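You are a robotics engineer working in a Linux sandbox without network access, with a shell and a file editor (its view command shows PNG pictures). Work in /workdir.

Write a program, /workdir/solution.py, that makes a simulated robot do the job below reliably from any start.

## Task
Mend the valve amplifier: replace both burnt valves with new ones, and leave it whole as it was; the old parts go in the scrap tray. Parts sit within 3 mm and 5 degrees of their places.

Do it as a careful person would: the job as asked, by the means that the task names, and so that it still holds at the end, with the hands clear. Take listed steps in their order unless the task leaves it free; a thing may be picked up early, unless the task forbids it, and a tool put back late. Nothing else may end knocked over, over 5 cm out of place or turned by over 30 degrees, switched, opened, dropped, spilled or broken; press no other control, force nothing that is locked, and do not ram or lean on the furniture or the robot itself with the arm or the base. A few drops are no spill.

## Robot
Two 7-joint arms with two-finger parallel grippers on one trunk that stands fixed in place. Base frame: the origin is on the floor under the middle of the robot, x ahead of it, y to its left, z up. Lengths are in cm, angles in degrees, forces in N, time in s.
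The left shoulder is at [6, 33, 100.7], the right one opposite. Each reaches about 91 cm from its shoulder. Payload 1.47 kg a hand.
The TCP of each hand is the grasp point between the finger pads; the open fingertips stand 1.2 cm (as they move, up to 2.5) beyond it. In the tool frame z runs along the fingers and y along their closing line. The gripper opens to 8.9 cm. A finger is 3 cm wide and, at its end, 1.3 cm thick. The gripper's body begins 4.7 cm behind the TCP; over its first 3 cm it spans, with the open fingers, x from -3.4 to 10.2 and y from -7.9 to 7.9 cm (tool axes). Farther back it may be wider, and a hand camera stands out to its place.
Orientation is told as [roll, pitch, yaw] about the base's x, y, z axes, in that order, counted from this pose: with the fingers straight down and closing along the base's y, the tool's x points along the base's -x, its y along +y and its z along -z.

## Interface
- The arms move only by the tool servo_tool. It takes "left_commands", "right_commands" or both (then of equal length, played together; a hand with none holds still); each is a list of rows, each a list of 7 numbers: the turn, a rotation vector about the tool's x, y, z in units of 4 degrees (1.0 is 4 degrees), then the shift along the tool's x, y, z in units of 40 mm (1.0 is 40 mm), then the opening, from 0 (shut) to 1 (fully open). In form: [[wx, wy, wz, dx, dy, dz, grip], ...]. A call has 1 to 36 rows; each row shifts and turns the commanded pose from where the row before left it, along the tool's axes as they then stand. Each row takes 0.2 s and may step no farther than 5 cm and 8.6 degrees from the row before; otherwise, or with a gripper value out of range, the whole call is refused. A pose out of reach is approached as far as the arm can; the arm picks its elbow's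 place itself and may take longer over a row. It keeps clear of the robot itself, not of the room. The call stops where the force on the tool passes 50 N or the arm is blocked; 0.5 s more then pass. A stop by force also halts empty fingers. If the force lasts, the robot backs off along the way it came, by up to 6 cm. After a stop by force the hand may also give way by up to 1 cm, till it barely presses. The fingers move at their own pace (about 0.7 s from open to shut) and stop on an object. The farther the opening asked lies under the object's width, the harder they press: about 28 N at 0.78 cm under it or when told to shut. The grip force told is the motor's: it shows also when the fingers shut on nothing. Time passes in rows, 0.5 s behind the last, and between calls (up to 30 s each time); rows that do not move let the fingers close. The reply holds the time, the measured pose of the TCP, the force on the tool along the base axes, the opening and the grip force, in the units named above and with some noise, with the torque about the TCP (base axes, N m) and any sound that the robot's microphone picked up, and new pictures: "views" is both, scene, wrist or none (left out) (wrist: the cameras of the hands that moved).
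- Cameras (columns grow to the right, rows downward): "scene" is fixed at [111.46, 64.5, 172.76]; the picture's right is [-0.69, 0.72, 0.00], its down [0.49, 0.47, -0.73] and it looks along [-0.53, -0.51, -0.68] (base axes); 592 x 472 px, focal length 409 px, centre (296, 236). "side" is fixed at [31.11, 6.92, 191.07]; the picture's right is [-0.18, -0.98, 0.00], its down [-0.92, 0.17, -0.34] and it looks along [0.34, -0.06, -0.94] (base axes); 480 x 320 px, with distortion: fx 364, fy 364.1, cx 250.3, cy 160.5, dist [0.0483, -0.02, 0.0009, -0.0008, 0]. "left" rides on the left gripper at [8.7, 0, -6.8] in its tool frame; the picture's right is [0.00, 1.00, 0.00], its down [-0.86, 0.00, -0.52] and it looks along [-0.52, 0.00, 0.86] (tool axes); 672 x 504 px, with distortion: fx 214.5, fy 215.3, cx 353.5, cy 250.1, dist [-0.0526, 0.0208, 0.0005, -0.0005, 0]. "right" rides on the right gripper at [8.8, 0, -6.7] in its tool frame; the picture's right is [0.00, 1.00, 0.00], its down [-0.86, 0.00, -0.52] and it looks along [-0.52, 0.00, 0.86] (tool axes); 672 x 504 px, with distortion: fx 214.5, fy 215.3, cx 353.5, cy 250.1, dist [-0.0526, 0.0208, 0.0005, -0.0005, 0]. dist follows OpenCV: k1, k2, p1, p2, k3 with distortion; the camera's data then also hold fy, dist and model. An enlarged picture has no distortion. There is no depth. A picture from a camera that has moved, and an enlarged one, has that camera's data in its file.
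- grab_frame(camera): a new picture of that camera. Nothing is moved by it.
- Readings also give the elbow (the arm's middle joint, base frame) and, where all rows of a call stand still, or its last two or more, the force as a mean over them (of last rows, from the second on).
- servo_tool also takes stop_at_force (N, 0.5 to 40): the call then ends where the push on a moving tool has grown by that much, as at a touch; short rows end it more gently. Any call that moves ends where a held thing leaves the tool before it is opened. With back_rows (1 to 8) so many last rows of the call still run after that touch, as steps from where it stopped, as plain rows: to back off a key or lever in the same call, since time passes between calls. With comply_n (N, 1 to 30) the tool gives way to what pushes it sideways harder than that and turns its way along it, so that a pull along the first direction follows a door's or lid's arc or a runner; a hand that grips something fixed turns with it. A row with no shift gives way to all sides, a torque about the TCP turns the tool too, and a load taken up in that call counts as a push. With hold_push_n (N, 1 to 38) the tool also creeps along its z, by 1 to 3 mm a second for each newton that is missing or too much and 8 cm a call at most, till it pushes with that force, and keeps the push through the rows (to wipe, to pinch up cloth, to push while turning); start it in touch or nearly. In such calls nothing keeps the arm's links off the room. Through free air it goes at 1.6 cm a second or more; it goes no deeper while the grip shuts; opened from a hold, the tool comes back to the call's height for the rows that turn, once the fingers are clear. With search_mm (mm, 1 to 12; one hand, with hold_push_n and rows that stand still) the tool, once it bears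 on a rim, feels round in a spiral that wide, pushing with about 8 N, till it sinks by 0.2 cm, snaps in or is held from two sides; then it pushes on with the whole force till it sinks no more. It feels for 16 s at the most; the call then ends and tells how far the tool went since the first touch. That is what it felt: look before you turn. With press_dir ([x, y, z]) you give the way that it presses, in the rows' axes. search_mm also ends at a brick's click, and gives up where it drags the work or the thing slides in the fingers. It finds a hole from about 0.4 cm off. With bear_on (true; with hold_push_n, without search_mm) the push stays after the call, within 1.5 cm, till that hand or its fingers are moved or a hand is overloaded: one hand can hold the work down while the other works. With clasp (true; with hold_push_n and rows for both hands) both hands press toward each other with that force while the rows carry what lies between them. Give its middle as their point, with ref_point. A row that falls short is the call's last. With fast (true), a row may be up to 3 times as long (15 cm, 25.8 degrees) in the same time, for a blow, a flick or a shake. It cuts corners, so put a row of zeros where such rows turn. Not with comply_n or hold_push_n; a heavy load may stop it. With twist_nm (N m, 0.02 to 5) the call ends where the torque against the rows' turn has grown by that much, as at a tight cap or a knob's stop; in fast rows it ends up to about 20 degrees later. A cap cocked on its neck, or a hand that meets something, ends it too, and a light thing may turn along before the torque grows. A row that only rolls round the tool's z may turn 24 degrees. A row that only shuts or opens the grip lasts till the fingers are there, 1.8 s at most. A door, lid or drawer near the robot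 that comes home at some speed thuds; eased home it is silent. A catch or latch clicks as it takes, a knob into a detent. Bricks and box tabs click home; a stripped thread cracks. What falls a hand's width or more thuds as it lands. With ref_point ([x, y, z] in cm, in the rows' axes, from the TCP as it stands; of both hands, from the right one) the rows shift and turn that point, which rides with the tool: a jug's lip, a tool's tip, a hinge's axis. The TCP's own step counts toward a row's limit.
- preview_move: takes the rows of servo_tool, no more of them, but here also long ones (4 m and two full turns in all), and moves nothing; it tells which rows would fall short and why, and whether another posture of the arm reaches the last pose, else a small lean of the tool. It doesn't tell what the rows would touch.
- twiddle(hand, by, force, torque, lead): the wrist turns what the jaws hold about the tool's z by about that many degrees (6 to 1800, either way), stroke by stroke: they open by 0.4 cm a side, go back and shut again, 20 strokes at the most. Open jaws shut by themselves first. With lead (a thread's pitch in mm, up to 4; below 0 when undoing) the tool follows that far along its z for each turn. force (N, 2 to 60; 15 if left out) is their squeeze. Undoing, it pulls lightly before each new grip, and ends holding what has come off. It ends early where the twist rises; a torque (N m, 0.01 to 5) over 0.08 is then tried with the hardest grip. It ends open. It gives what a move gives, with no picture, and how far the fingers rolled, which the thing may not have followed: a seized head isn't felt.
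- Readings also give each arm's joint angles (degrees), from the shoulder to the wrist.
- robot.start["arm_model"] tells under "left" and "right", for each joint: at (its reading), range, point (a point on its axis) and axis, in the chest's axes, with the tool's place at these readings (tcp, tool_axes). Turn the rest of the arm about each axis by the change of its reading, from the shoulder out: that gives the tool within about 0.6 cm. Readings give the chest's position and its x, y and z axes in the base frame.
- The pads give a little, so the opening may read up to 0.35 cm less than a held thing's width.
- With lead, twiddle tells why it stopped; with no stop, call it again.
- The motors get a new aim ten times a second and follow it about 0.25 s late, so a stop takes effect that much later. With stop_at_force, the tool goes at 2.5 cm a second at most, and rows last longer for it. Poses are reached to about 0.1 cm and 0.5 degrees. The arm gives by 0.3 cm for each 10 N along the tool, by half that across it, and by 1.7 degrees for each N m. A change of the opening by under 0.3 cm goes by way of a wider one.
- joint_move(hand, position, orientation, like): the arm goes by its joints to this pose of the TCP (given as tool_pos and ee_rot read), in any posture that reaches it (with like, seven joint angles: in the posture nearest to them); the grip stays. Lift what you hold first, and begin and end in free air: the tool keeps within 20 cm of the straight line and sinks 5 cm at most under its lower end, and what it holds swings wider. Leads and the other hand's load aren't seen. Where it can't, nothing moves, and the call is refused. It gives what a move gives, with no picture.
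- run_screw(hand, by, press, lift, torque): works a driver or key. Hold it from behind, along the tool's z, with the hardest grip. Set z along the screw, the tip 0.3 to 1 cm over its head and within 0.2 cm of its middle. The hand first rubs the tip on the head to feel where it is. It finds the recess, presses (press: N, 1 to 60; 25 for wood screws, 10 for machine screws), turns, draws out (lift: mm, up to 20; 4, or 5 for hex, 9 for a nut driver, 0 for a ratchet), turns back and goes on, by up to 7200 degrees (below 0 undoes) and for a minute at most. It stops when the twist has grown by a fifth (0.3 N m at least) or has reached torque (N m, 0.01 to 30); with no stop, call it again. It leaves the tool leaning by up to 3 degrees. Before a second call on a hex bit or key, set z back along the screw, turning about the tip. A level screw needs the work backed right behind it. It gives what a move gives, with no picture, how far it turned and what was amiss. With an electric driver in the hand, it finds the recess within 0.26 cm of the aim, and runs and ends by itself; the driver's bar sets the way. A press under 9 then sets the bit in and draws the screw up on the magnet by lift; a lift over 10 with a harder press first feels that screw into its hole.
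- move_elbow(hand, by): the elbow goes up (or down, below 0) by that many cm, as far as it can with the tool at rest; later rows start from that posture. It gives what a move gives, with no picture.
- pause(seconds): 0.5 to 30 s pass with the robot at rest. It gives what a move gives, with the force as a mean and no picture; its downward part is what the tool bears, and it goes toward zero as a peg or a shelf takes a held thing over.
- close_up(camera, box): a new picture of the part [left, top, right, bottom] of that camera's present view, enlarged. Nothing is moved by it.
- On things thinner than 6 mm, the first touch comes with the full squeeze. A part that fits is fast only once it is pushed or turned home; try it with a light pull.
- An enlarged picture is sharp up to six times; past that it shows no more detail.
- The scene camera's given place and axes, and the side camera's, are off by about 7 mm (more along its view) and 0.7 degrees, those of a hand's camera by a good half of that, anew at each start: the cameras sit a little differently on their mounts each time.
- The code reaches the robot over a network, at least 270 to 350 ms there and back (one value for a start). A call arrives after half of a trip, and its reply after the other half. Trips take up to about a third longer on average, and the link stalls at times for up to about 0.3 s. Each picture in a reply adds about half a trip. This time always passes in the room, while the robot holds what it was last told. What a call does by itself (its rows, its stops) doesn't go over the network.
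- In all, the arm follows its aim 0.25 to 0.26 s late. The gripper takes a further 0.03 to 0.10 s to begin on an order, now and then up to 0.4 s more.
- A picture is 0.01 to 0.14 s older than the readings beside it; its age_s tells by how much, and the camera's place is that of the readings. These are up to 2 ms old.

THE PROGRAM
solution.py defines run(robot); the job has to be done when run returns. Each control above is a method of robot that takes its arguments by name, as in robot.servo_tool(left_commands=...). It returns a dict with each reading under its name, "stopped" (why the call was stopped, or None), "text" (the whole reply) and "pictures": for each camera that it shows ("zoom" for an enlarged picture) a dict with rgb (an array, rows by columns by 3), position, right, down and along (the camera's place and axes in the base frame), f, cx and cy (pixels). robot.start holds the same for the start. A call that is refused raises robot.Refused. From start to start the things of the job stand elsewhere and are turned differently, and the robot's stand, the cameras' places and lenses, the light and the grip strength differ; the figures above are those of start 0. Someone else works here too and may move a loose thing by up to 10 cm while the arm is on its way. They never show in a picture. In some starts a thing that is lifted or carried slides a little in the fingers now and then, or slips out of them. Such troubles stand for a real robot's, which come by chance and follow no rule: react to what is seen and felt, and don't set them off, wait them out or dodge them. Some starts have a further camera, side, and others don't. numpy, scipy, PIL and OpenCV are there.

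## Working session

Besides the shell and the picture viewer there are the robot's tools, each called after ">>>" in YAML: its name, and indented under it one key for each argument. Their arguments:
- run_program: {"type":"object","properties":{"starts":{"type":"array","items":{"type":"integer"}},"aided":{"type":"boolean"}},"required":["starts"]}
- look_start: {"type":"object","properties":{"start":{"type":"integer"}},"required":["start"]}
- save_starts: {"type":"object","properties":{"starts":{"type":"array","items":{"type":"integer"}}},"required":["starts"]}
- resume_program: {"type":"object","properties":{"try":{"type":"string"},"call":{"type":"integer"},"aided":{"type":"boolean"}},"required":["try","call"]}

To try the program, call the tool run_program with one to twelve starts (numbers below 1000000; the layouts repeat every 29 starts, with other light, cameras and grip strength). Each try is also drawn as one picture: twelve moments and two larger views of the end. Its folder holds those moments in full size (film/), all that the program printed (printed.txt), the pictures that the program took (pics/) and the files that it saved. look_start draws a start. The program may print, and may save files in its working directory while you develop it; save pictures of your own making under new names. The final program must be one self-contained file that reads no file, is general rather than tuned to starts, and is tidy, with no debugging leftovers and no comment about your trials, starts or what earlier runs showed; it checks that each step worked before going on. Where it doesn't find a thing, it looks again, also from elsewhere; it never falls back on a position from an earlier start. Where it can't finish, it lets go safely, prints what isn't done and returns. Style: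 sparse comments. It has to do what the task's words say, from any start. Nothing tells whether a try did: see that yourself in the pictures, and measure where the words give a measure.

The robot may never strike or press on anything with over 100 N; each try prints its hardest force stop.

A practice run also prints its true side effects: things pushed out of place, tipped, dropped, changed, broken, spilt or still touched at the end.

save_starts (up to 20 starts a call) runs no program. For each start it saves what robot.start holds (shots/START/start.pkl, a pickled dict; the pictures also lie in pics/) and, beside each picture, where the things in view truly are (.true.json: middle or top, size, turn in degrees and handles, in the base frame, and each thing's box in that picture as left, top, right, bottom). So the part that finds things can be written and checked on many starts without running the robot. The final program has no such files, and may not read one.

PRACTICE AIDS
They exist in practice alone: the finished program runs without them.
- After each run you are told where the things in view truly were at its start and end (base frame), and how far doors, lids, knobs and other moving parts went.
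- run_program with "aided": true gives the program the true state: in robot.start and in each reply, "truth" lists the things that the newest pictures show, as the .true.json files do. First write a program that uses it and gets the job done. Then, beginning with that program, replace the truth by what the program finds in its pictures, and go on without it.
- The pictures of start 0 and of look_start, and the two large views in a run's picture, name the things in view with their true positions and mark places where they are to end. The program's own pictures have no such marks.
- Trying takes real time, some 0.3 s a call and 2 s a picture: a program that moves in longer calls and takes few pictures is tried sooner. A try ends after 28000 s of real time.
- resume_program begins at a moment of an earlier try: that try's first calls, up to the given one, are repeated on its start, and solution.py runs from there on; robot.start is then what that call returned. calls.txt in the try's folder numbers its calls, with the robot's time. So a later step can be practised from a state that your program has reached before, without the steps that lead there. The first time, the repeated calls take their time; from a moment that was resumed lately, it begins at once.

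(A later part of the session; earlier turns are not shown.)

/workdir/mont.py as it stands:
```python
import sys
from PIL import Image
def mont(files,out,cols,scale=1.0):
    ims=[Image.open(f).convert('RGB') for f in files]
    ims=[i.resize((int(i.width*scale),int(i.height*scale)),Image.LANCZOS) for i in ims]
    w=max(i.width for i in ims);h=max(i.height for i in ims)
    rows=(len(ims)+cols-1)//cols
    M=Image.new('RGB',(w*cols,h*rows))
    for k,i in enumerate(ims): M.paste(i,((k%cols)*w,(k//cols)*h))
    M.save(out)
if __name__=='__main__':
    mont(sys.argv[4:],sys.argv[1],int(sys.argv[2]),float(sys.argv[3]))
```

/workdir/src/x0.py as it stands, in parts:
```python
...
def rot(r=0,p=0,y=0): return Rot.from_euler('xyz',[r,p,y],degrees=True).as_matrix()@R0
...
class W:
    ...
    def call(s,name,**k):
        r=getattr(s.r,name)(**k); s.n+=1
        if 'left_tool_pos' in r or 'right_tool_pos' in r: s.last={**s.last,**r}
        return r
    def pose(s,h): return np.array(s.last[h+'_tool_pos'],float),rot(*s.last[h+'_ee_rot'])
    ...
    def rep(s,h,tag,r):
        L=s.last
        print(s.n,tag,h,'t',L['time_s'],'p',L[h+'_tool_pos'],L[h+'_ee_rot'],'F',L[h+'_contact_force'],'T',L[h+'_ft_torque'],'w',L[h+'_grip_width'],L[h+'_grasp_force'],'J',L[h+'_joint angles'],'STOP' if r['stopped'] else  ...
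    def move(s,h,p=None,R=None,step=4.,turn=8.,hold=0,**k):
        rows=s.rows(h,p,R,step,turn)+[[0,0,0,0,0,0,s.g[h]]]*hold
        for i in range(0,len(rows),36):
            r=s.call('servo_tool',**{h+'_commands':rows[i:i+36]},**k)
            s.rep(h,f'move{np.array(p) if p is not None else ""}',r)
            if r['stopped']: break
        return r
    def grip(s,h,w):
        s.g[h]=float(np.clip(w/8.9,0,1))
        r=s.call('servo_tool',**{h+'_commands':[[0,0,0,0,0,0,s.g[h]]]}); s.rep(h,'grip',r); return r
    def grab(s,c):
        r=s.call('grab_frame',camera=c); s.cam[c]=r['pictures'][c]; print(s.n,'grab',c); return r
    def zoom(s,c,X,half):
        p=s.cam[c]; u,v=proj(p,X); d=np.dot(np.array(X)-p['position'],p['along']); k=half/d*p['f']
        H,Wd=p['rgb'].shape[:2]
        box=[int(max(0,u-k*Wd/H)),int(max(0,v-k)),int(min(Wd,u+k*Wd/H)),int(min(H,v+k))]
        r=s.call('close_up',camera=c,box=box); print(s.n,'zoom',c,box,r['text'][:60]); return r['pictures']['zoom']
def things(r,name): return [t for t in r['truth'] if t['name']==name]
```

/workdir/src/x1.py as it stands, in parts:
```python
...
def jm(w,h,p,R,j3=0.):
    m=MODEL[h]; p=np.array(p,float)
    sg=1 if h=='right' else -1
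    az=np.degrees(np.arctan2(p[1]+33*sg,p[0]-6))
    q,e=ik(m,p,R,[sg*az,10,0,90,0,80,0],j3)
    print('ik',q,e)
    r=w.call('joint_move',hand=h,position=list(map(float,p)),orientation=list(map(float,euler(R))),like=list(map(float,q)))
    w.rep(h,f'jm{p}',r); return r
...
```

```bash
cd /workdir; d=$(ls -d runs/* | tail -1); sed 's/ J \[[^]]*\]//' $d/printed.txt | cut -c1-250 | head -32;  python3 mont.py v/m1.png 2 1 $(ls $d/pics/*zoom.png)
```

```text
ik [ 34.67  30.01   0.    64.18   0.    85.81 124.67] 0.000363694417807468
1 jm[ 56.6  -2.  104. ] left t 2.5 p [56.56, -2.14, 103.97] [0.0, 0.1, -89.8] F [-0.3, 0.6, 0.1] T [-0.01, -0.01, 0.01] w 8.88 0.0   []
2 grip left t 3.9 p [56.6, -1.95, 104.05] [0.0, 0.1, -89.9] F [0.4, -0.5, -0.5] T [-0.05, -0.02, 0.02] w 4.05 0.0   []
3 move[56.6 -2.  92.6] left t 5.9 p [56.68, -2.13, 92.66] [0.0, 0.1, -89.9] F [-0.3, 0.3, 0.0] T [0.0, -0.01, -0.02] w 4.05 0.0   []
4 grip left t 7.3 p [56.65, -2.11, 92.6] [-0.1, 0.1, -90.4] F [-0.9, 0.3, 0.5] T [-0.05, -0.01, 0.01] w 1.38 28.2   []
5 move[56.6 -2.  95. ] left t 8.8 p [56.54, -1.97, 94.92] [0.1, -0.2, -89.8] F [0.6, 0.3, -2.8] T [-0.01, 0.0, 0.0] w 1.38 27.6   []
6 move[56.6 -2.  97. ] left t 10.3 p [56.53, -1.96, 96.94] [-0.2, 0.1, -89.8] F [0.9, -0.8, -2.4] T [0.01, 0.02, 0.0] w 1.38 27.4   []
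7 move[56.6 -2.  99. ] left t 11.7 p [56.64, -2.04, 99.03] [-0.1, 0.0, -90.3] F [0.2, -1.3, -3.3] T [-0.03, -0.04, 0.02] w 1.38 27.8   []
8 move[ 56.6  -2.  101. ] left t 13.0 p [56.52, -1.96, 101.06] [0.2, -0.3, -89.8] F [-0.4, -0.2, -3.0] T [0.0, 0.0, -0.03] w 1.38 27.6   []
9 move[ 56.6  -2.  104. ] left t 14.4 p [56.61, -2.01, 103.9] [-0.1, 0.0, -89.8] F [0.0, -0.6, -2.9] T [0.0, -0.02, 0.02] w 1.38 28.0   []
ik [-24.18  11.53   0.    90.71   0.    77.77  65.82] 8.446494744064461e-05
10 jm[ 55.  55. 104.] left t 16.6 p [54.93, 55.0, 103.93] [0.0, 0.1, -90.1] F [-0.5, -1.2, -2.5] T [-0.01, -0.02, -0.01] w 1.38 27.8   []
11 move[55 55 88] left t 19.2 p [54.97, 55.06, 88.14] [0.0, 0.1, -90.1] F [0.0, 0.0, -2.1] T [0.0, 0.0, 0.04] w 1.38 27.8   []
12 move[55 55 85] left t 21.2 p [55.09, 54.99, 87.08] [0.0, 0.1, -90.1] F [-1.4, 0.0, -0.9] T [0.2, -0.01, 0.07] w 1.38 27.9 STOP stopped in row 6 (left hand): the force on the tool changed by as much as was asked; the commanded pose now li []
13 grip left t 22.5 p [55.1, 55.0, 87.1] [0.0, 0.1, -90.1] F [1.1, -0.1, 0.5] T [0.0, -0.01, 0.01] w 4.97 0.1   []
14 move[ 55  55 105] left t 24.6 p [54.93, 54.99, 104.87] [0.0, 0.1, -90.1] F [-0.8, -0.3, -0.4] T [0.04, -0.03, -0.03] w 4.97 0.0   []
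ik [ 24.91  16.14   0.    91.03  -0.    72.83 -65.1 ] 0.0001788588518924053
15 jm[ 56.6  -9.5 100. ] right t 27.3 p [56.64, -9.49, 100.03] [0.0, 0.0, -90.0] F [-0.6, 0.4, -0.6] T [0.01, 0.0, 0.01] w 8.87 0.1   []
16 grip right t 28.7 p [56.61, -9.5, 100.03] [0.1, 0.0, -89.9] F [-0.6, 0.1, -0.3] T [-0.01, -0.02, -0.01] w 4.61 0.1   []
17 move[56.6 -9.5 92. ] right t 30.5 p [56.57, -9.34, 92.08] [0.1, 0.0, -89.9] F [1.0, -0.3, 0.2] T [-0.02, -0.01, 0.05] w 4.61 0.0   []
18 grab right
19 zoom right [264, 190, 440, 322] 3.77 times; it has an f, cx and cy of its own
20 move[56.6 -9.5 86. ] right t 35.2 p [56.51, -9.72, 85.9] [0.1, 0.0, -89.9] F [-0.4, -0.1, 0.1] T [0.03, 0.0, 0.01] w 4.61 0.1   []
21 grip right t 36.6 p [56.58, -9.69, 85.96] [0.2, 0.0, -90.0] F [1.8, 0.6, -0.3] T [0.02, 0.0, 0.0] w 2.86 28.6   []
22 grab right
23 zoom right [254, 229, 449, 375] 3.37 times; it has an f, cx and cy of its own
24 pull right t 39.1 p [56.59, -9.69, 85.96] [0.1, 0.0, -90.0] F [0.9, -0.3, -3.1] T [0.01, -0.03, -0.05] w 2.86 28.4   []
25 pull right t 40.5 p [56.58, -9.68, 85.97] [0.1, 0.0, -90.0] F [3.7, 0.3, -6.3] T [0.05, -0.05, 0.02] w 2.86 27.6   []
26 pull right t 41.9 p [56.58, -9.68, 85.97] [0.1, 0.0, -90.1] F [5.3, 1.3, -9.7] T [0.0, -0.14, -0.04] w 2.86 27.9   []
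27 pull right t 43.4 p [56.52, -9.67, 86.7] [0.4, 0.1, -90.0] F [2.9, 0.4, 0.1] T [0.0, -0.14, 0.02] w 2.86 28.2   ['heard: pop']
28 pull right t 44.8 p [56.53, -9.69, 86.86] [0.2, 0.0, -89.9] F [1.0, -0.5, -0.8] T [0.01, -0.06, -0.01] w 2.86 28.1   []
29 pull right t 46.2 p [56.52, -9.66, 87.08] [0.3, -0.1, -90.0] F [1.7, -1.8, -1.0] T [-0.11, -0.09, 0.01] w 2.86 27.7   []
```

View /workdir/v/m1.png

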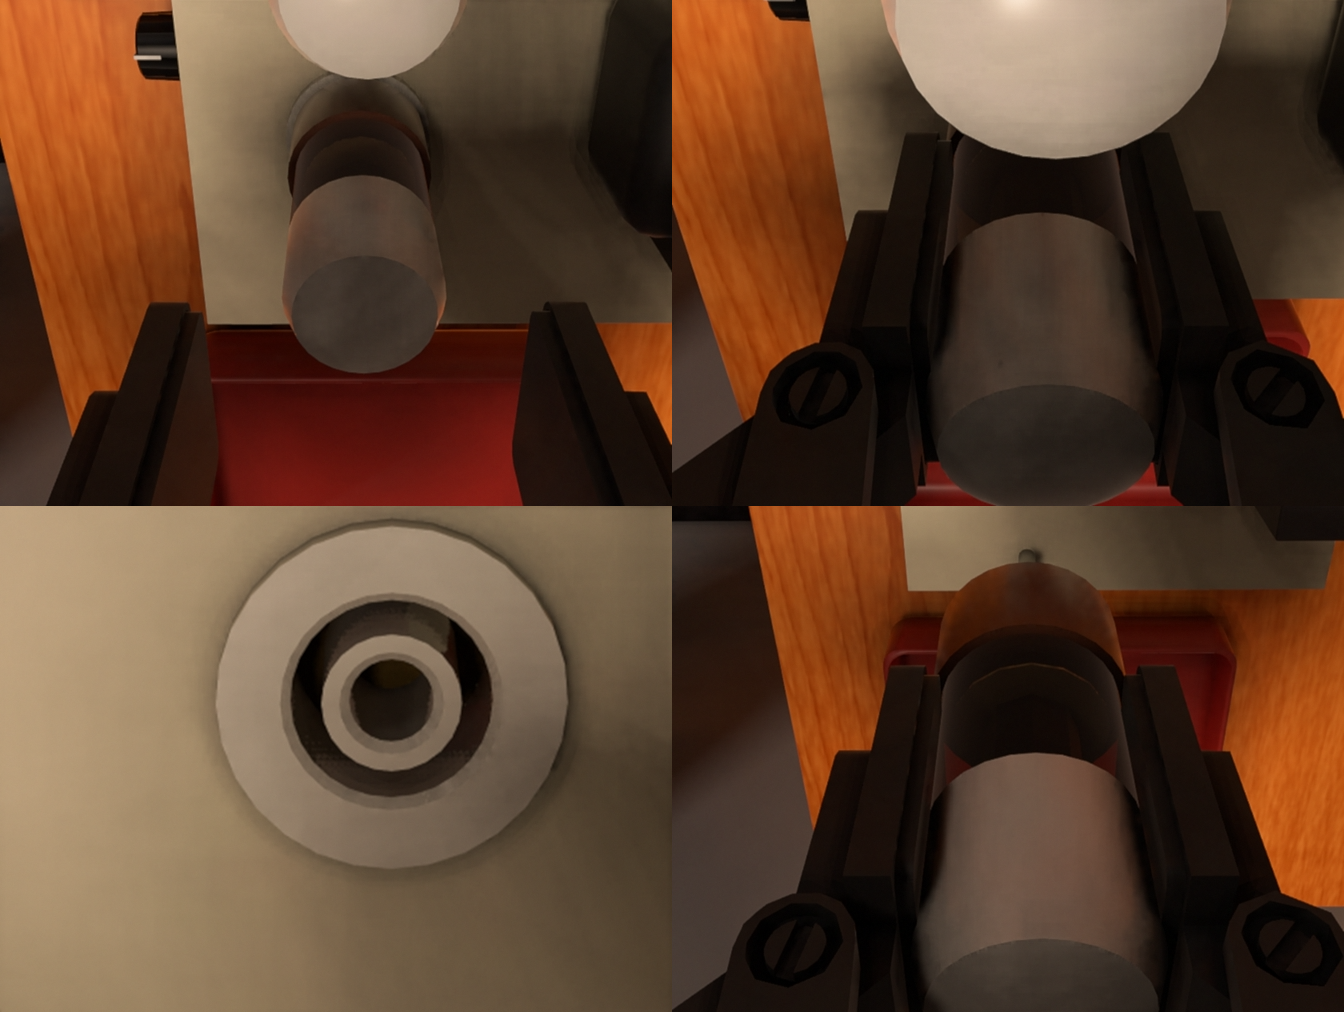

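```bash
cd /workdir; cat >> src/x1.py <<'E'
def tilted(az,t):
    # fingers lean toward azimuth az by t degrees, camera on the upper side
    a,t=np.radians(az),np.radians(t); o=np.array([np.cos(a),np.sin(a),0]); u=np.array([0,0,1.])
    z=np.sin(t)*o-np.cos(t)*u; x=np.cos(t)*o+np.sin(t)*u
    return np.column_stack([x,np.cross(z,x),z])
def shift(w,h,d,n=1,hold=0,**k):
    p,R=w.pose(h); v=R.T@np.array(d,float)/n/4
    r=w.call('servo_tool',**{h+'_commands':[[0,0,0,*map(float,v),w.g[h]]]*n+[[0,0,0,0,0,0,w.g[h]]]*hold},**k); w.rep(h,f'shift{d}',r); return r
E
cat > src/e1.py <<'E'
def run(robot):
    w=W(robot); w.g['right']=0
    for i,(y,yt) in enumerate([(-9.5,-28),(-4,-22.5)]):
        if i:
            jm(w,'right',[56.6,y,95],rot(0,0,-90))
            w.move('right',[56.6,y,86.3],rot(0,0,-90),step=2)
            w.grip('right',0)
            shift(w,'right',[0,0,2.5],8)
            shift(w,'right',[0,0,5],3)
        jm(w,'right',[58,yt,96],rot(0,0,-90))
        w.move('right',[58,yt,83.5],rot(0,0,-90),step=2)
        shift(w,'right',[0,0,-2.5],16,stop_at_force=2.5)
        w.grip('right',4.6)
        w.move('right',[58,yt,95],rot(0,0,-90),step=2)
        r=w.grab('right'); print(things(r,'burnt valve'))
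    w.zoom('right',[58,-26,78],8)
    jm(w,'right',[45,-22,110],rot(0,0,-90))
    R=tilted(-4,25); P=np.array([62.2,29.2,82.2])
    jm(w,'left',P+[0,0,10],R)
    w.grip('left',5)
    for k in range(3): shift(w,'left',[0,0,0],1)
    for k in range(4): shift(w,'left',[0.05,0,0],1)
    for k in range(4): shift(w,'left',[-0.05,0,0],1)
    for k in range(3): w.move('left',P+[0,0,6],R)
    w.grab('left'); w.zoom('left',[62.2,29.2,80],4)
    w.move('left',P,R,step=1); w.move('left',P,R,step=1)
    w.grab('left'); w.zoom('left',[62.2,29.2,80],4)
    w.grip('left',0)
    r=w.grab('left'); w.zoom('left',[62.2,29.2,80],4); print(things(r,'power valve'))
    w.move('left',P+[0,0,16],R,step=2)
    R=tilted(-40,25)
    jm(w,'left',[56.6-3.5,-9.5+3,96],R)
    r=w.grab('left'); w.zoom('left',[56.6,-9.5,81],3); w.zoom('left',[56.6-3.5,-9.5+3,94],4); print(things(r,'power valve'))
    w.move('left',[56.6,-9.5,89],R,step=1); w.move('left',[56.6,-9.5,89],R,step=1)
    r=w.grab('left');print(things(r,'power valve'))
    for k in range(16): 
        shift(w,'left',[0,0,-0.2],1,hold=2)
    w.grip('left',4.6)
    w.move('left',[56.6,-9.5,96],R,step=2)
    r=w.grab('left');print(things(r,'power valve')); w.zoom('left',[56.6,-9.5,84],5)
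E
cat src/x0.py src/x1.py src/e1.py > solution.py
```

```text
(no output)
```

>>> resume_program:
  try: "006_start0"
  call: 39
  aided: true

```text
start 0: the program ran to its end; ended at 158 s after 72 calls; force stops 0; side effects: none; picture: runs/007_start0/film.png
truly, at the start (base frame, cm): valve cage middle [56.6, -2.0, 86.2], turned -90.0 degrees; small valve middle [56.6, 6.1, 83.0], turned -90.0 degrees; small valve middle [56.6, 1.4, 83.0], turned -90.0 degrees; power valve middle [62.2, 29.2, 79.5], turned 70.0 degrees; power valve middle [65.0, 18.0, 76.6], turned 95.0 degrees; burnt valve middle [56.6, -4.0, 83.9], turned -90.0 degrees; burnt valve middle [56.6, -9.5, 83.9], turned -90.0 degrees; scrap tray top [58.0, -26.5, 75.4], turned -90.0 degrees; valve amplifier treble knob middle [51.5, -8.2, 77.6], turned to 150.0 degrees (shut 0.0, open 300.0); valve amplifier bass knob middle [51.5, -4.1, 77.6], turned to 150.0 degrees (shut 0.0, open 300.0); valve amplifier gain knob middle [51.5, 0.1, 77.6], turned to 150.0 degrees (shut 0.0, open 300.0); valve amplifier middle [59.8, -2.0, 80.8], turned -90.0 degrees; scrap tray middle [58.0, -26.5, 76.5], turned -90.0 degrees
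truly, at the end (base frame, cm): valve cage middle [55.1, 55.0, 80.7], turned -90.0 degrees; small valve middle [56.6, 6.1, 83.0], turned -90.0 degrees; small valve middle [56.6, 1.4, 83.0], turned -90.0 degrees; power valve middle [56.6, -9.5, 83.9], turned 34.0 degrees; power valve middle [65.0, 18.0, 76.6], turned 95.0 degrees; burnt valve middle [58.2, -22.7, 79.9], turned -90.0 degrees; burnt valve middle [58.0, -27.8, 79.9], turned -90.0 degrees; scrap tray top [58.0, -26.5, 75.4], turned -90.0 degrees; valve amplifier treble knob middle [51.5, -8.2, 77.6], turned to 150.0 degrees (shut 0.0, open 300.0); valve amplifier middle [59.8, -2.0, 80.8], turned -90.0 degrees; valve amplifier bass knob middle [51.5, -4.1, 77.6], turned to 150.0 degrees (shut 0.0, open 300.0); valve amplifier gain knob middle [51.5, 0.1, 77.6], turned to 150.0 degrees (shut 0.0, open 300.0); scrap tray middle [58.0, -26.5, 76.5], turned -90.0 degrees; instrument cord middle [82.5, -2.6, 75.3]; valve holder middle [53.4, 24.4, 76.3], turned -75.0 degrees
truly, parts that move: valve amplifier treble knob turns from 0 (shut) to 300 (open) degrees: 150 at the start, 150 to 150 on the way, 150 at the end; valve amplifier bass knob turns from 0 (shut) to 300 (open) degrees: 150 at the start, 150 to 150 on the way, 150 at the end; valve amplifier gain knob turns from 0 (shut) to 300 (open) degrees: 150 at the start, 150 to 150 on the way, 150 at the end; channel four fader slides from 0 (shut) to 56 (open) mm: -0 at the start, -0 to -0 on the way, -0 at the end; main fader slides from 0 (shut) to 56 (open) mm: 40 at the start, 40 to 40 on the way, 40 at the end; channel three fader slides from 0 (shut) to 56 (open) mm: 28 at the start, 28 to 28 on the way, 28 at the end; channel two fader slides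 from 0 (shut) to 56 (open) mm: -0 at the start, -0 to -0 on the way, -0 at the end; channel one fader slides from 0 (shut) to 56 (open) mm: 4 at the start, 4 to 4 on the way, 4 at the end
ft[0, 0, -0.2] left t 140.0 p [56.63, -9.52, 87.48] [0.2, 24.9, 140.1] F [0.1, -0.4, -0.8] T [0.01, 0.04, -0.02] w 2.84 28.1 J [38.7, 27.9, 1.3, 104.7, -0.9, 22.6, 0.6]   []
60 shift[0, 0, -0.2] left t 141.5 p [56.6, -9.51, 87.31] [0.2, 24.9, 140.1] F [-0.5, 0.1, 0.2] T [-0.04, 0.01, -0.03] w 2.84 28.0 J [38.7, 28.1, 1.3, 104.8, -0.9, 22.2, 0.7]   []
61 shift[0, 0, -0.2] left t 142.9 p [56.61, -9.52, 87.09] [0.2, 24.9, 140.1] F [-0.5, -0.7, -0.3] T [0.01, 0.04, 0.01] w 2.84 27.8 J [38.8, 28.3, 1.3, 104.8, -1.0, 21.9, 0.7]   []
62 shift[0, 0, -0.2] left t 144.3 p [56.6, -9.53, 86.86] [0.2, 24.9, 140.1] F [-0.9, 0.5, 0.6] T [0.0, -0.03, 0.0] w 2.84 27.4 J [38.8, 28.5, 1.3, 104.9, -1.0, 21.7, 0.7]   []
63 shift[0, 0, -0.2] left t 145.8 p [56.61, -9.53, 86.76] [0.2, 24.9, 140.1] F [-1.2, 0.0, -0.6] T [0.02, -0.01, 0.0] w 2.84 28.1 J [38.8, 28.6, 1.3, 105.0, -1.0, 21.5, 0.7]   []
64 shift[0, 0, -0.2] left t 147.2 p [56.62, -9.5, 86.66] [0.2, 24.9, 140.1] F [-0.9, 0.6, 1.5] T [0.06, 0.03, -0.01] w 2.84 27.8 J [38.7, 28.7, 1.3, 105.0, -1.0, 21.4, 0.7]   []
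65 shift[0, 0, -0.2] left t 148.6 p [56.57, -9.46, 86.56] [0.2, 25.0, 140.0] F [-3.0, 0.1, 4.1] T [0.02, 0.04, 0.03] w 2.84 28.3 J [38.7, 28.8, 1.4, 105.1, -1.0, 21.2, 0.6]   ['heard: snap']
66 shift[0, 0, -0.2] left t 150.0 p [56.57, -9.47, 86.56] [0.2, 24.9, 140.0] F [-4.9, 2.5, 7.5] T [0.12, 0.05, -0.02] w 2.84 28.1 J [38.7, 28.8, 1.4, 105.0, -1.0, 21.3, 0.6]   []
67 shift[0, 0, -0.2] left t 151.5 p [56.57, -9.47, 86.56] [0.2, 24.9, 140.0] F [-5.6, 4.2, 9.6] T [0.14, 0.11, -0.01] w 2.84 27.8 J [38.7, 28.8, 1.4, 105.0, -1.1, 21.3, 0.6]   []
68 shift[0, 0, -0.2] left t 152.9 p [56.57, -9.46, 86.55] [0.2, 25.0, 140.0] F [-5.1, 3.6, 11.7] T [0.18, 0.21, -0.02] w 2.84 28.0 J [38.7, 28.8, 1.3, 105.1, -1.1, 21.2, 0.7]   []
69 grip left t 155.0 p [56.57, -9.46, 86.54] [0.2, 25.0, 140.0] F [-0.1, -1.0, 0.1] T [0.0, -0.01, -0.02] w 4.63 0.0 J [38.7, 28.7, 1.4, 105.2, -1.1, 21.1, 0.7]   []
70 move[56.6 -9.5 96. ] left t 156.8 p [56.64, -9.56, 95.15] [0.2, 25.0, 140.0] F [-0.3, 0.0, 0.1] T [0.01, 0.01, 0.02] w 4.63 0.1 J [38.3, 21.7, 2.0, 100.4, -1.0, 32.9, 0.6]   []
71 grab left
[{'name': 'power valve', 'centre': [56.6, -9.5, 83.9], 'size': [3.2, 3.2, 9.0], 'yaw': 34.0, 'tilt': 0, 'foot_top_z': [79.4, 88.4]}, {'name': 'power valve', 'centre': [65.0, 18.0, 76.6], 'size': [3.2, 3.2, 9.0], 'yaw': 95.0, 'tilt': 92, 'foot_top_z': [74.5, 78.6]}]
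72 zoom left [285, 229, 419, 329] 4.96 times; it has an f, cx and cy of its own
```

```bash
cd /workdir; d=$(ls -d runs/* | tail -1); sed "s/ J \[[^]]*\]//; s/'size': \[3.2, 3.2, 9.0\], //g; s/'name': //g" $d/printed.txt | grep -v "^ik\|zoom\|grab" | cut -c1-230 ;  python3 mont.py v/m1.png 3 1 $(ls $d/pics/*zoom.png)
```

```text
1 jm[ 58. -28.  96.] right t 61.5 p [57.96, -28.02, 96.03] [0.1, 0.1, -89.9] F [-0.9, -1.3, -0.8] T [-0.01, 0.01, -0.01] w 2.8 28.1   []
2 move[ 58.  -28.   83.5] right t 63.7 p [58.08, -28.0, 83.53] [0.1, 0.1, -89.9] F [-0.4, 0.6, 0.5] T [0.0, 0.02, -0.01] w 2.8 27.8   []
3 shift[0, 0, -2.5] right t 66.9 p [58.01, -27.98, 81.96] [0.0, 0.1, -89.9] F [-0.2, 0.0, -0.1] T [-0.02, 0.01, 0.0] w 2.8 28.1 STOP stopped in row 12 (right hand): the force on the tool changed by as much as was asked; the comman
4 grip right t 68.1 p [58.01, -27.98, 81.95] [0.0, 0.1, -89.9] F [-0.3, -1.1, -0.3] T [0.01, -0.03, -0.03] w 4.6 0.0   []
5 move[ 58 -28  95] right t 70.3 p [58.09, -28.01, 94.9] [0.1, 0.1, -89.9] F [0.1, -0.8, -0.4] T [0.0, 0.0, 0.03] w 4.6 0.0   []
[{'burnt valve', 'centre': [56.6, -4.0, 83.9], 'yaw': -90.0, 'tilt': 0, 'foot_top_z': [79.4, 88.4]}, {'burnt valve', 'centre': [58.0, -27.8, 79.9], 'yaw': -90.0, 'tilt': 0, 'foot_top_z': [75.4, 84.4]}]
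7 jm[56.6 -4.  95. ] right t 73.1 p [56.66, -4.12, 95.09] [0.1, 0.1, -89.9] F [0.1, 0.5, 0.1] T [-0.02, 0.04, 0.04] w 4.6 0.1   []
8 move[56.6 -4.  86.3] right t 75.6 p [56.51, -3.76, 86.16] [0.0, 0.1, -89.9] F [-0.4, -0.4, 0.4] T [0.02, -0.04, 0.01] w 4.6 0.0   []
9 grip right t 77.1 p [56.6, -3.77, 86.15] [0.1, 0.1, -89.9] F [1.3, 0.6, 0.2] T [-0.01, -0.05, -0.01] w 2.86 27.4   []
10 shift[0, 0, 2.5] right t 79.5 p [56.63, -3.94, 88.8] [0.1, 0.1, -89.9] F [-0.3, 1.1, 0.1] T [-0.02, -0.04, 0.02] w 2.86 27.4   ['heard: pop']
11 shift[0, 0, 5] right t 80.9 p [56.74, -3.85, 93.86] [-0.2, -0.2, -89.9] F [-0.1, 1.0, 0.6] T [0.01, -0.02, -0.01] w 2.86 27.4   []
12 jm[ 58.  -22.5  96. ] right t 83.1 p [57.95, -22.43, 95.93] [-0.2, -0.2, -89.9] F [-0.4, -0.2, -0.1] T [0.0, 0.0, 0.02] w 2.86 27.6   []
13 move[ 58.  -22.5  83.5] right t 86.0 p [58.14, -22.55, 83.5] [0.0, 0.1, -89.9] F [0.4, -0.5, -0.5] T [0.0, 0.01, -0.02] w 2.86 28.1   []
14 shift[0, 0, -2.5] right t 88.5 p [58.15, -22.47, 82.54] [0.0, 0.1, -89.9] F [-0.7, -0.1, -0.3] T [-0.02, 0.0, -0.01] w 2.86 28.5 STOP stopped in row 8 (right hand): the force on the tool changed by as much as was asked; the com
15 grip right t 89.7 p [58.15, -22.47, 82.54] [0.0, 0.1, -89.9] F [-0.8, 0.1, -1.0] T [0.02, -0.02, 0.01] w 4.59 0.0   []
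16 move[ 58.  -22.5  95. ] right t 91.9 p [57.95, -22.52, 94.99] [0.2, 0.2, -90.0] F [0.4, -0.6, -0.3] T [-0.01, -0.01, -0.01] w 4.59 0.2   []
[{'burnt valve', 'centre': [58.2, -22.7, 79.9], 'yaw': -90.0, 'tilt': 0, 'foot_top_z': [75.4, 84.4]}, {'burnt valve', 'centre': [58.0, -27.8, 79.9], 'yaw': -90.0, 'tilt': 0, 'foot_top_z': [75.4, 84.4]}]
19 jm[ 45. -22. 110.] right t 94.6 p [44.98, -22.02, 110.04] [0.3, 0.2, -90.0] F [0.2, -0.9, 0.9] T [-0.01, 0.01, 0.0] w 4.59 0.0   []
20 jm[62.2 29.2 92.2] left t 96.9 p [62.25, 29.18, 92.27] [-0.2, 25.2, 176.2] F [0.8, -0.1, -0.1] T [-0.03, 0.02, -0.02] w 4.95 0.0   []
21 grip left t 98.0 p [62.23, 29.17, 92.21] [-0.1, 25.2, 175.7] F [0.3, -0.7, -0.8] T [-0.03, 0.02, -0.01] w 4.95 0.0   []
22 shift[0, 0, 0] left t 99.0 p [62.22, 29.18, 92.21] [-0.1, 25.2, 175.8] F [0.2, -0.6, 0.3] T [0.0, 0.02, 0.02] w 4.95 0.0   []
23 shift[0, 0, 0] left t 100.0 p [62.23, 29.18, 92.21] [-0.1, 25.2, 175.8] F [0.0, 0.3, -0.6] T [-0.01, 0.02, 0.0] w 4.95 0.1   []
24 shift[0, 0, 0] left t 101.0 p [62.23, 29.18, 92.21] [-0.1, 25.2, 175.8] F [0.8, 0.4, 0.0] T [-0.01, -0.01, -0.01] w 4.95 0.1   []
25 shift[0.05, 0, 0] left t 102.1 p [62.23, 29.18, 92.21] [-0.1, 25.2, 175.8] F [-0.5, 0.3, 0.3] T [-0.01, 0.01, 0.04] w 4.95 0.1   []
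26 shift[0.05, 0, 0] left t 103.1 p [62.23, 29.18, 92.21] [-0.1, 25.2, 175.8] F [-0.3, -0.2, 0.1] T [-0.04, -0.04, 0.0] w 4.95 0.0   []
27 shift[0.05, 0, 0] left t 104.1 p [62.37, 29.19, 92.21] [-0.1, 25.1, 175.8] F [-1.1, 0.4, -0.1] T [0.02, 0.02, -0.01] w 4.95 0.1   []
28 shift[0.05, 0, 0] left t 105.2 p [62.38, 29.19, 92.23] [-0.1, 25.2, 175.8] F [0.6, 0.5, 0.5] T [0.0, 0.01, 0.0] w 4.95 0.0   []
29 shift[-0.05, 0, 0] left t 106.2 p [62.38, 29.19, 92.22] [-0.1, 25.2, 175.8] F [-0.2, 0.2, -0.5] T [0.0, 0.0, 0.04] w 4.95 0.0   []
30 shift[-0.05, 0, 0] left t 107.2 p [62.31, 29.26, 92.24] [-0.1, 25.2, 175.8] F [-0.6, -1.3, -0.1] T [0.01, 0.0, 0.05] w 4.95 0.1   []
31 shift[-0.05, 0, 0] left t 108.2 p [62.3, 29.26, 92.23] [-0.1, 25.2, 175.8] F [-0.6, -0.5, 0.0] T [-0.02, 0.0, -0.03] w 4.95 0.1   []
32 shift[-0.05, 0, 0] left t 109.3 p [62.22, 29.18, 92.12] [-0.1, 25.2, 175.8] F [0.5, 0.0, 0.1] T [-0.01, 0.02, -0.01] w 4.95 0.0   []
33 move[62.2 29.2 88.2] left t 110.5 p [62.16, 29.38, 88.27] [0.2, 24.8, 176.2] F [0.4, -0.4, 0.6] T [-0.01, -0.01, 0.0] w 4.95 0.1   []
34 move[62.2 29.2 88.2] left t 111.5 p [62.27, 29.19, 88.32] [-0.3, 25.1, 176.1] F [0.2, -0.5, -0.4] T [0.05, 0.03, -0.01] w 4.95 0.0   []
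35 move[62.2 29.2 88.2] left t 112.5 p [62.1, 29.14, 88.09] [0.2, 24.8, 175.7] F [0.4, 0.4, -0.5] T [0.05, 0.01, 0.01] w 4.95 0.1   []
38 move[62.2 29.2 82.2] left t 115.6 p [62.32, 29.15, 82.23] [0.1, 25.3, 176.2] F [0.3, -0.6, 0.3] T [0.0, 0.01, 0.0] w 4.95 0.1   []
39 move[62.2 29.2 82.2] left t 116.6 p [62.16, 29.14, 82.14] [-0.3, 24.9, 176.0] F [-0.1, -0.3, -1.9] T [0.0, 0.01, 0.0] w 4.95 0.0   []
42 grip left t 119.0 p [62.17, 29.14, 82.16] [-0.2, 24.9, 176.0] F [0.6, -0.4, -0.4] T [-0.02, -0.01, 0.01] w 2.84 28.1   []
[{'power valve', 'centre': [62.2, 29.1, 79.5], 'yaw': 70.0, 'tilt': 0, 'foot_top_z': [75.0, 84.0]}, {'power valve', 'centre': [65.0, 18.0, 76.6], 'yaw': 95.0, 'tilt': 92, 'foot_top_z': [74.5, 78.6]}]
45 move[62.2 29.2 98.2] left t 122.7 p [62.09, 29.2, 98.03] [0.2, 24.7, 176.2] F [0.3, 0.1, 0.4] T [-0.03, -0.01, 0.01] w 2.84 28.4   []
46 jm[53.1 -6.5 96. ] left t 124.4 p [53.07, -6.6, 95.99] [0.2, 25.0, 140.0] F [0.1, 1.0, 0.2] T [0.01, -0.02, -0.06] w 2.84 27.8   []
[{'power valve', 'centre': [53.1, -6.6, 93.3], 'yaw': 33.0, 'tilt': 0, 'foot_top_z': [88.8, 97.8]}, {'power valve', 'centre': [65.0, 18.0, 76.6], 'yaw': 95.0, 'tilt': 92, 'foot_top_z': [74.5, 78.6]}]
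50 move[56.6 -9.5 89. ] left t 128.5 p [56.64, -9.41, 89.06] [-0.3, 25.0, 139.9] F [-0.2, 0.0, 0.1] T [-0.02, -0.03, -0.01] w 2.84 28.1   []
51 move[56.6 -9.5 89. ] left t 129.6 p [56.54, -9.47, 88.92] [0.3, 25.0, 140.1] F [0.3, -0.2, -0.7] T [0.0, 0.03, 0.04] w 2.84 27.6   []
[{'power valve', 'centre': [56.5, -9.5, 86.3], 'yaw': 33.0, 'tilt': 0, 'foot_top_z': [81.8, 90.8]}, {'power valve', 'centre': [65.0, 18.0, 76.6], 'yaw': 95.0, 'tilt': 92, 'foot_top_z': [74.5, 78.6]}]
53 shift[0, 0, -0.2] left t 131.5 p [56.54, -9.47, 88.77] [0.2, 24.9, 140.1] F [-0.7, 0.0, -0.6] T [0.01, -0.03, -0.02] w 2.84 27.3   []
54 shift[0, 0, -0.2] left t 132.9 p [56.56, -9.48, 88.59] [0.2, 25.0, 140.1] F [0.4, 0.7, -0.3] T [0.02, 0.01, 0.0] w 2.84 28.0   []
55 shift[0, 0, -0.2] left t 134.3 p [56.55, -9.5, 88.35] [0.2, 24.9, 140.1] F [0.6, -0.5, 0.0] T [-0.01, 0.02, 0.0] w 2.84 28.5   []
56 shift[0, 0, -0.2] left t 135.8 p [56.55, -9.48, 88.11] [0.2, 24.9, 140.1] F [-0.2, 1.0, -1.0] T [0.01, 0.0, 0.01] w 2.84 27.5   []
57 shift[0, 0, -0.2] left t 137.2 p [56.64, -9.52, 87.93] [0.2, 25.0, 140.1] F [-0.4, 0.0, -0.5] T [0.03, -0.02, -0.02] w 2.84 27.7   []
58 shift[0, 0, -0.2] left t 138.6 p [56.62, -9.51, 87.73] [0.2, 24.9, 140.1] F [-0.4, -0.1, 0.2] T [0.01, 0.0, -0.01] w 2.84 28.3   []
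59 shift[0, 0, -0.2] left t 140.0 p [56.63, -9.52, 87.48] [0.2, 24.9, 140.1] F [0.1, -0.4, -0.8] T [0.01, 0.04, -0.02] w 2.84 28.1   []
60 shift[0, 0, -0.2] left t 141.5 p [56.6, -9.51, 87.31] [0.2, 24.9, 140.1] F [-0.5, 0.1, 0.2] T [-0.04, 0.01, -0.03] w 2.84 28.0   []
61 shift[0, 0, -0.2] left t 142.9 p [56.61, -9.52, 87.09] [0.2, 24.9, 140.1] F [-0.5, -0.7, -0.3] T [0.01, 0.04, 0.01] w 2.84 27.8   []
62 shift[0, 0, -0.2] left t 144.3 p [56.6, -9.53, 86.86] [0.2, 24.9, 140.1] F [-0.9, 0.5, 0.6] T [0.0, -0.03, 0.0] w 2.84 27.4   []
63 shift[0, 0, -0.2] left t 145.8 p [56.61, -9.53, 86.76] [0.2, 24.9, 140.1] F [-1.2, 0.0, -0.6] T [0.02, -0.01, 0.0] w 2.84 28.1   []
64 shift[0, 0, -0.2] left t 147.2 p [56.62, -9.5, 86.66] [0.2, 24.9, 140.1] F [-0.9, 0.6, 1.5] T [0.06, 0.03, -0.01] w 2.84 27.8   []
65 shift[0, 0, -0.2] left t 148.6 p [56.57, -9.46, 86.56] [0.2, 25.0, 140.0] F [-3.0, 0.1, 4.1] T [0.02, 0.04, 0.03] w 2.84 28.3   ['heard: snap']
66 shift[0, 0, -0.2] left t 150.0 p [56.57, -9.47, 86.56] [0.2, 24.9, 140.0] F [-4.9, 2.5, 7.5] T [0.12, 0.05, -0.02] w 2.84 28.1   []
67 shift[0, 0, -0.2] left t 151.5 p [56.57, -9.47, 86.56] [0.2, 24.9, 140.0] F [-5.6, 4.2, 9.6] T [0.14, 0.11, -0.01] w 2.84 27.8   []
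68 shift[0, 0, -0.2] left t 152.9 p [56.57, -9.46, 86.55] [0.2, 25.0, 140.0] F [-5.1, 3.6, 11.7] T [0.18, 0.21, -0.02] w 2.84 28.0   []
69 grip left t 155.0 p [56.57, -9.46, 86.54] [0.2, 25.0, 140.0] F [-0.1, -1.0, 0.1] T [0.0, -0.01, -0.02] w 4.63 0.0   []
70 move[56.6 -9.5 96. ] left t 156.8 p [56.64, -9.56, 95.15] [0.2, 25.0, 140.0] F [-0.3, 0.0, 0.1] T [0.01, 0.01, 0.02] w 4.63 0.1   []
[{'power valve', 'centre': [56.6, -9.5, 83.9], 'yaw': 34.0, 'tilt': 0, 'foot_top_z': [79.4, 88.4]}, {'power valve', 'centre': [65.0, 18.0, 76.6], 'yaw': 95.0, 'tilt': 92, 'foot_top_z': [74.5, 78.6]}]
```

View /workdir/v/m1.png

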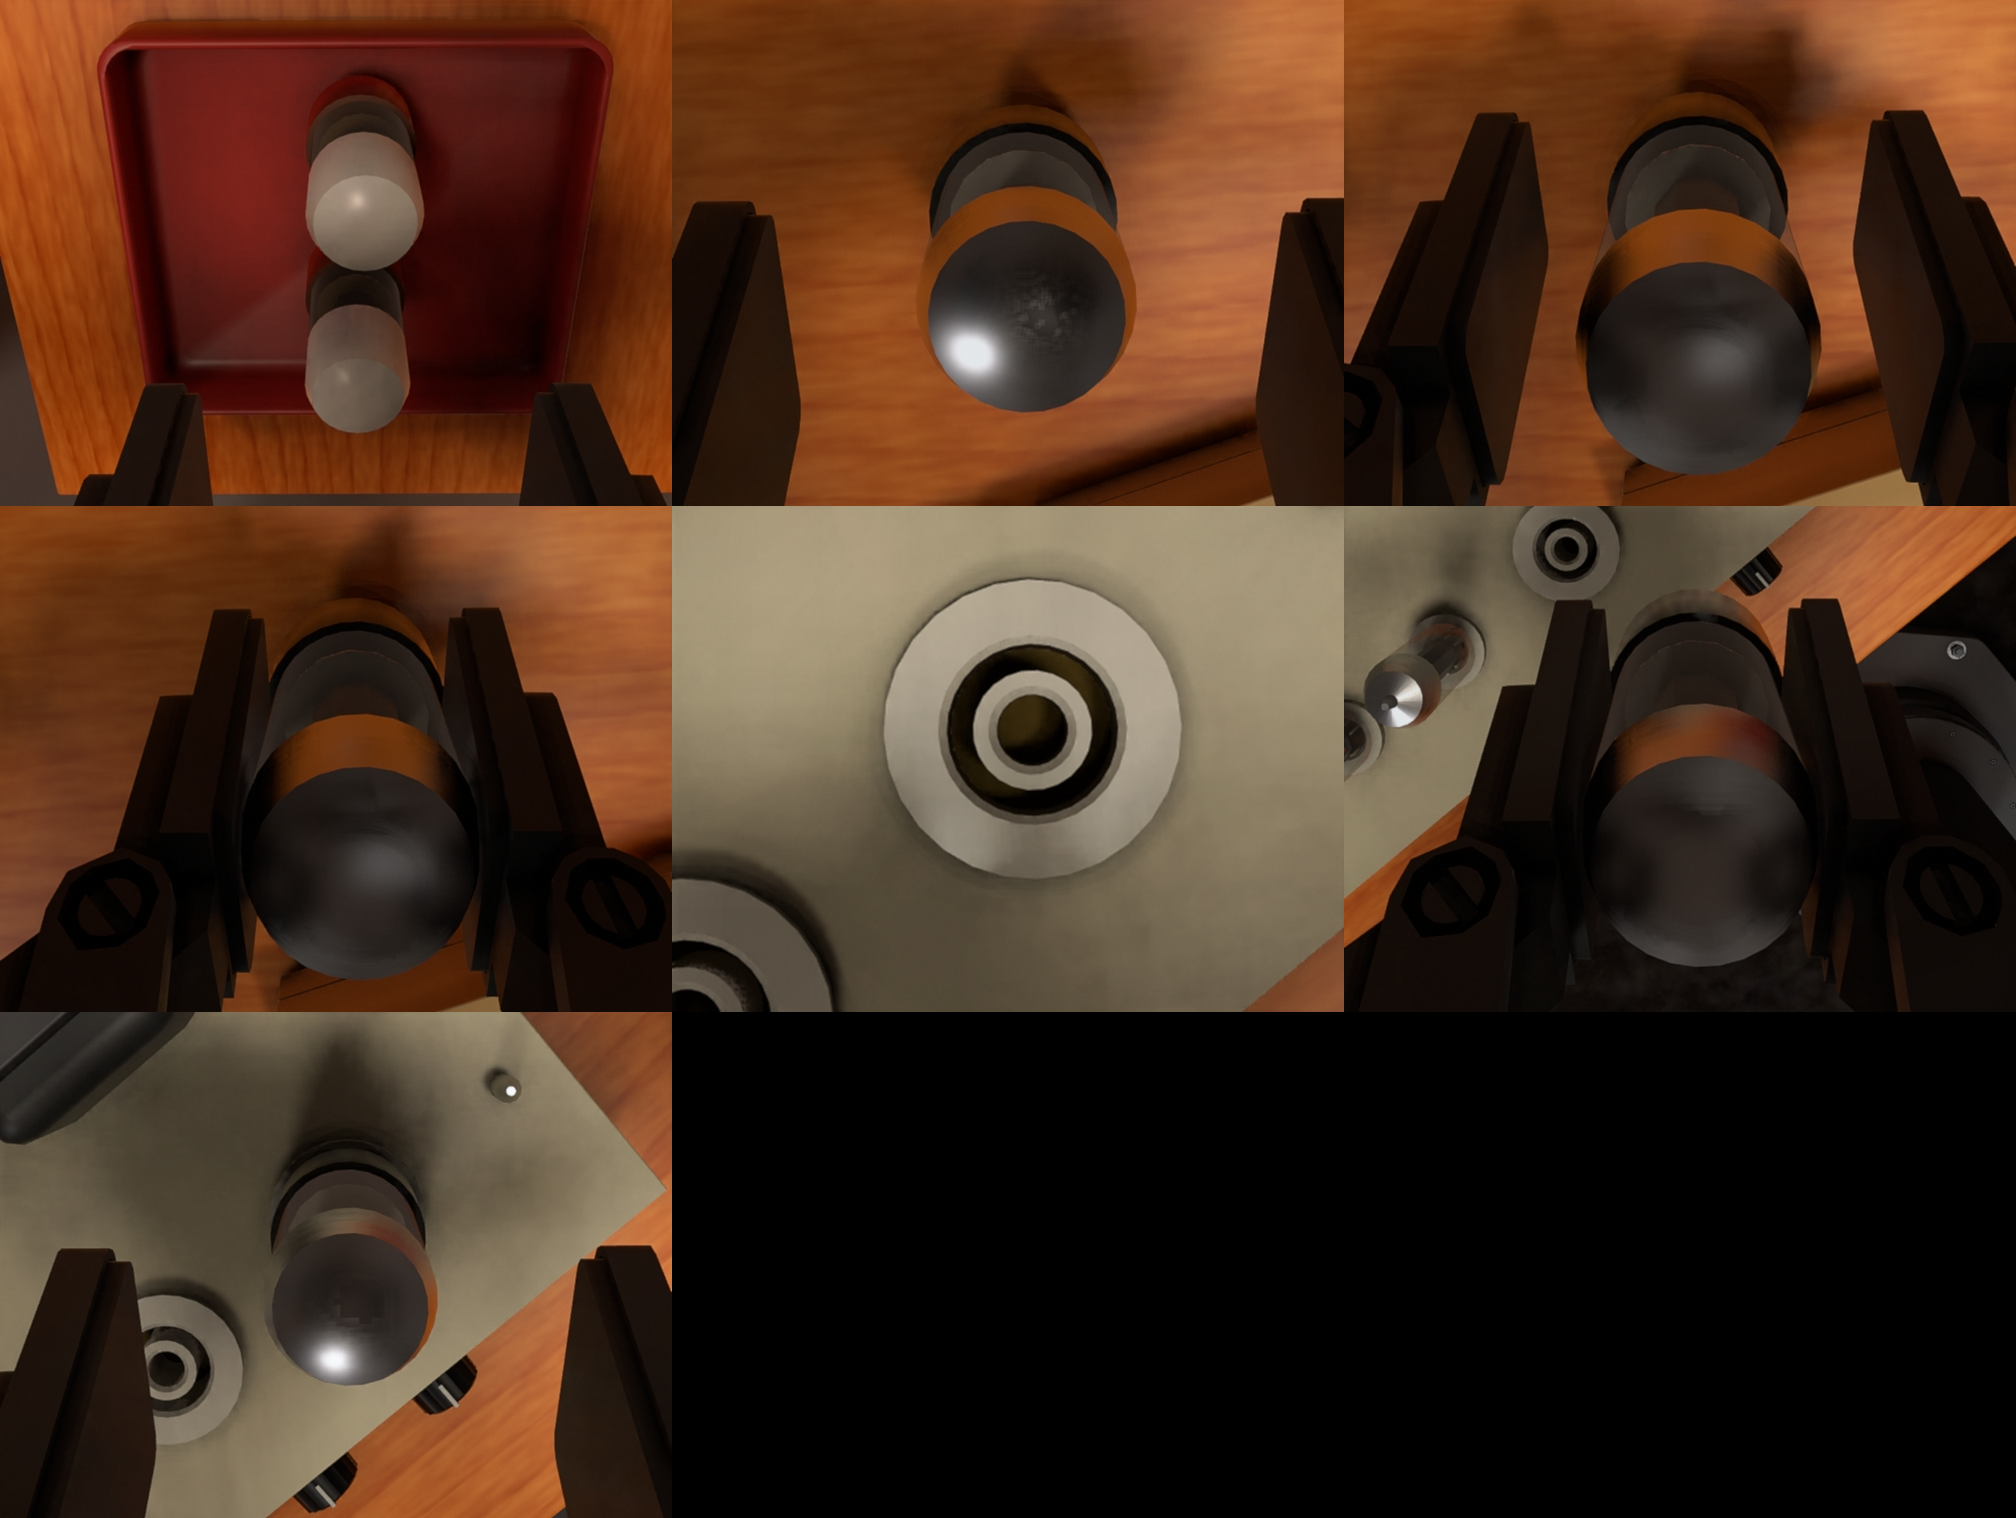

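```bash
cd /workdir; sed -n '89,93p' runs/007_start0/calls.txt; cat > src/e1.py <<'E'
def run(robot):
    w=W(robot); w.g['left']=0
    rep=w.rep; w.rep=lambda *a: None
    R=tilted(-40,25); h='left'
    def info(tag,r):
        L=w.last; print(tag,np.array(L[h+'_tool_pos'])-[56.6,-9.5,86.56],L[h+'_contact_force'],L[h+'_grip_width'],(r['stopped'] or '')[:60],[l[:200] for l in r['text'].split('\n') if not l.startswith(('left','right','time_s','chest','stops so','stopped in'))])
    for off in [(0.15,0),(0,-0.2),(-0.2,0.2),(0.3,-0.25)]:
        w.move(h,[56.6+off[0],-9.5+off[1],89.5],R,step=1)
        r=w.move(h,[56.6+off[0],-9.5+off[1],88.6],R,step=1); info(f'off {off}',r)
        r=shift(w,h,[0,0,-1.6],8,stop_at_force=5); info('   down',r)
        if r['stopped']:
            d=w.pose(h)[1].T@np.array([0,0,-1.])
            r=w.call('servo_tool',left_commands=[[0]*7]*3,hold_push_n=10,search_mm=5,press_dir=list(map(float,d))); info('   search',r)
        r=shift(w,h,[0,0,2.5],10); info('   up',r)
    r=w.grab('left');print([(t['centre'],t['tilt']) for t in things(r,'power valve')])
    w.move(h,[56.6,-9.5,89.5],R,step=1);w.move(h,[56.6,-9.5,88.6],R,step=1)
    r=shift(w,h,[0,0,-3],15,stop_at_force=10); info('   down',r)
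    w.grip(h,4.6); w.move(h,[56.6,-9.5,100],R,step=3)
    # cage back
    R=tilted(-90,15)
    jm(w,h,[55.1,55.0,100],R); w.grip(h,4)
    w.grab(h); w.zoom(h,[55.1,55,86.5],5)
    w.move(h,[55.1,55.0,87.5],R,step=2); w.move(h,[55.1,55.0,87.5],R,step=2); r=w.grip(h,0)
    g=w.pose(h)[0]-[55.1,55,87.5]; print('grip off',g)
    w.move(h,[55.1,55.0,103],R,step=2)
    r=w.grab(h); print([(t['centre'],t['tilt'],t['yaw']) for t in things(r,'valve cage')],w.pose(h)[0]); w.zoom(h,[55.1,50,100],6)
    jm(w,h,[56.6,-2,103],R)
    def info(tag,r):
        L=w.last; print(tag,np.array(L[h+'_tool_pos'])-[56.6,-2,92.95]-g,L[h+'_ee_rot'],L[h+'_contact_force'],L[h+'_ft_torque'],L[h+'_grip_width'],(r['stopped'] or '')[:60],[l[:200] for l in r['text'].split('\n') if not l.startswith(('left','right','time_s','chest','stops so','stopped in'))])
    for off in [(0,0),(0.15,0),(0,-0.2),(0.3,0),(0,0.35),(0,0)]:
        w.move(h,g+[56.6+off[0],-2+off[1],96],R,step=1)
        r=w.move(h,g+[56.6+off[0],-2+off[1],95],R,step=1); info(f'off {off}',r)
        r=shift(w,h,[0,0,-2.6],13,stop_at_force=6); info('   down',r)
        r=w.grab('scene'); print([(t['centre'],t['tilt'],t['yaw']) for t in things(r,'valve cage')])
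        if off==(0.3,0): w.zoom('scene',[56.6,10,81],3)
        last=w.pose(h)[0]
        r=shift(w,h,[0,0,2.5],6)
    w.move(h,last,R,step=0.3); w.grip(h,4); w.move(h,[56.6,-2,102],R)
    w.grab(h); w.zoom(h,[56.6,-6,88],8)
E
cat src/x0.py src/x1.py src/e1.py > solution.py
```

```text
89 128.5 s servo_tool
90 129.6 s servo_tool
91 129.9 s grab_frame
92 131.5 s servo_tool
93 132.9 s servo_tool
```

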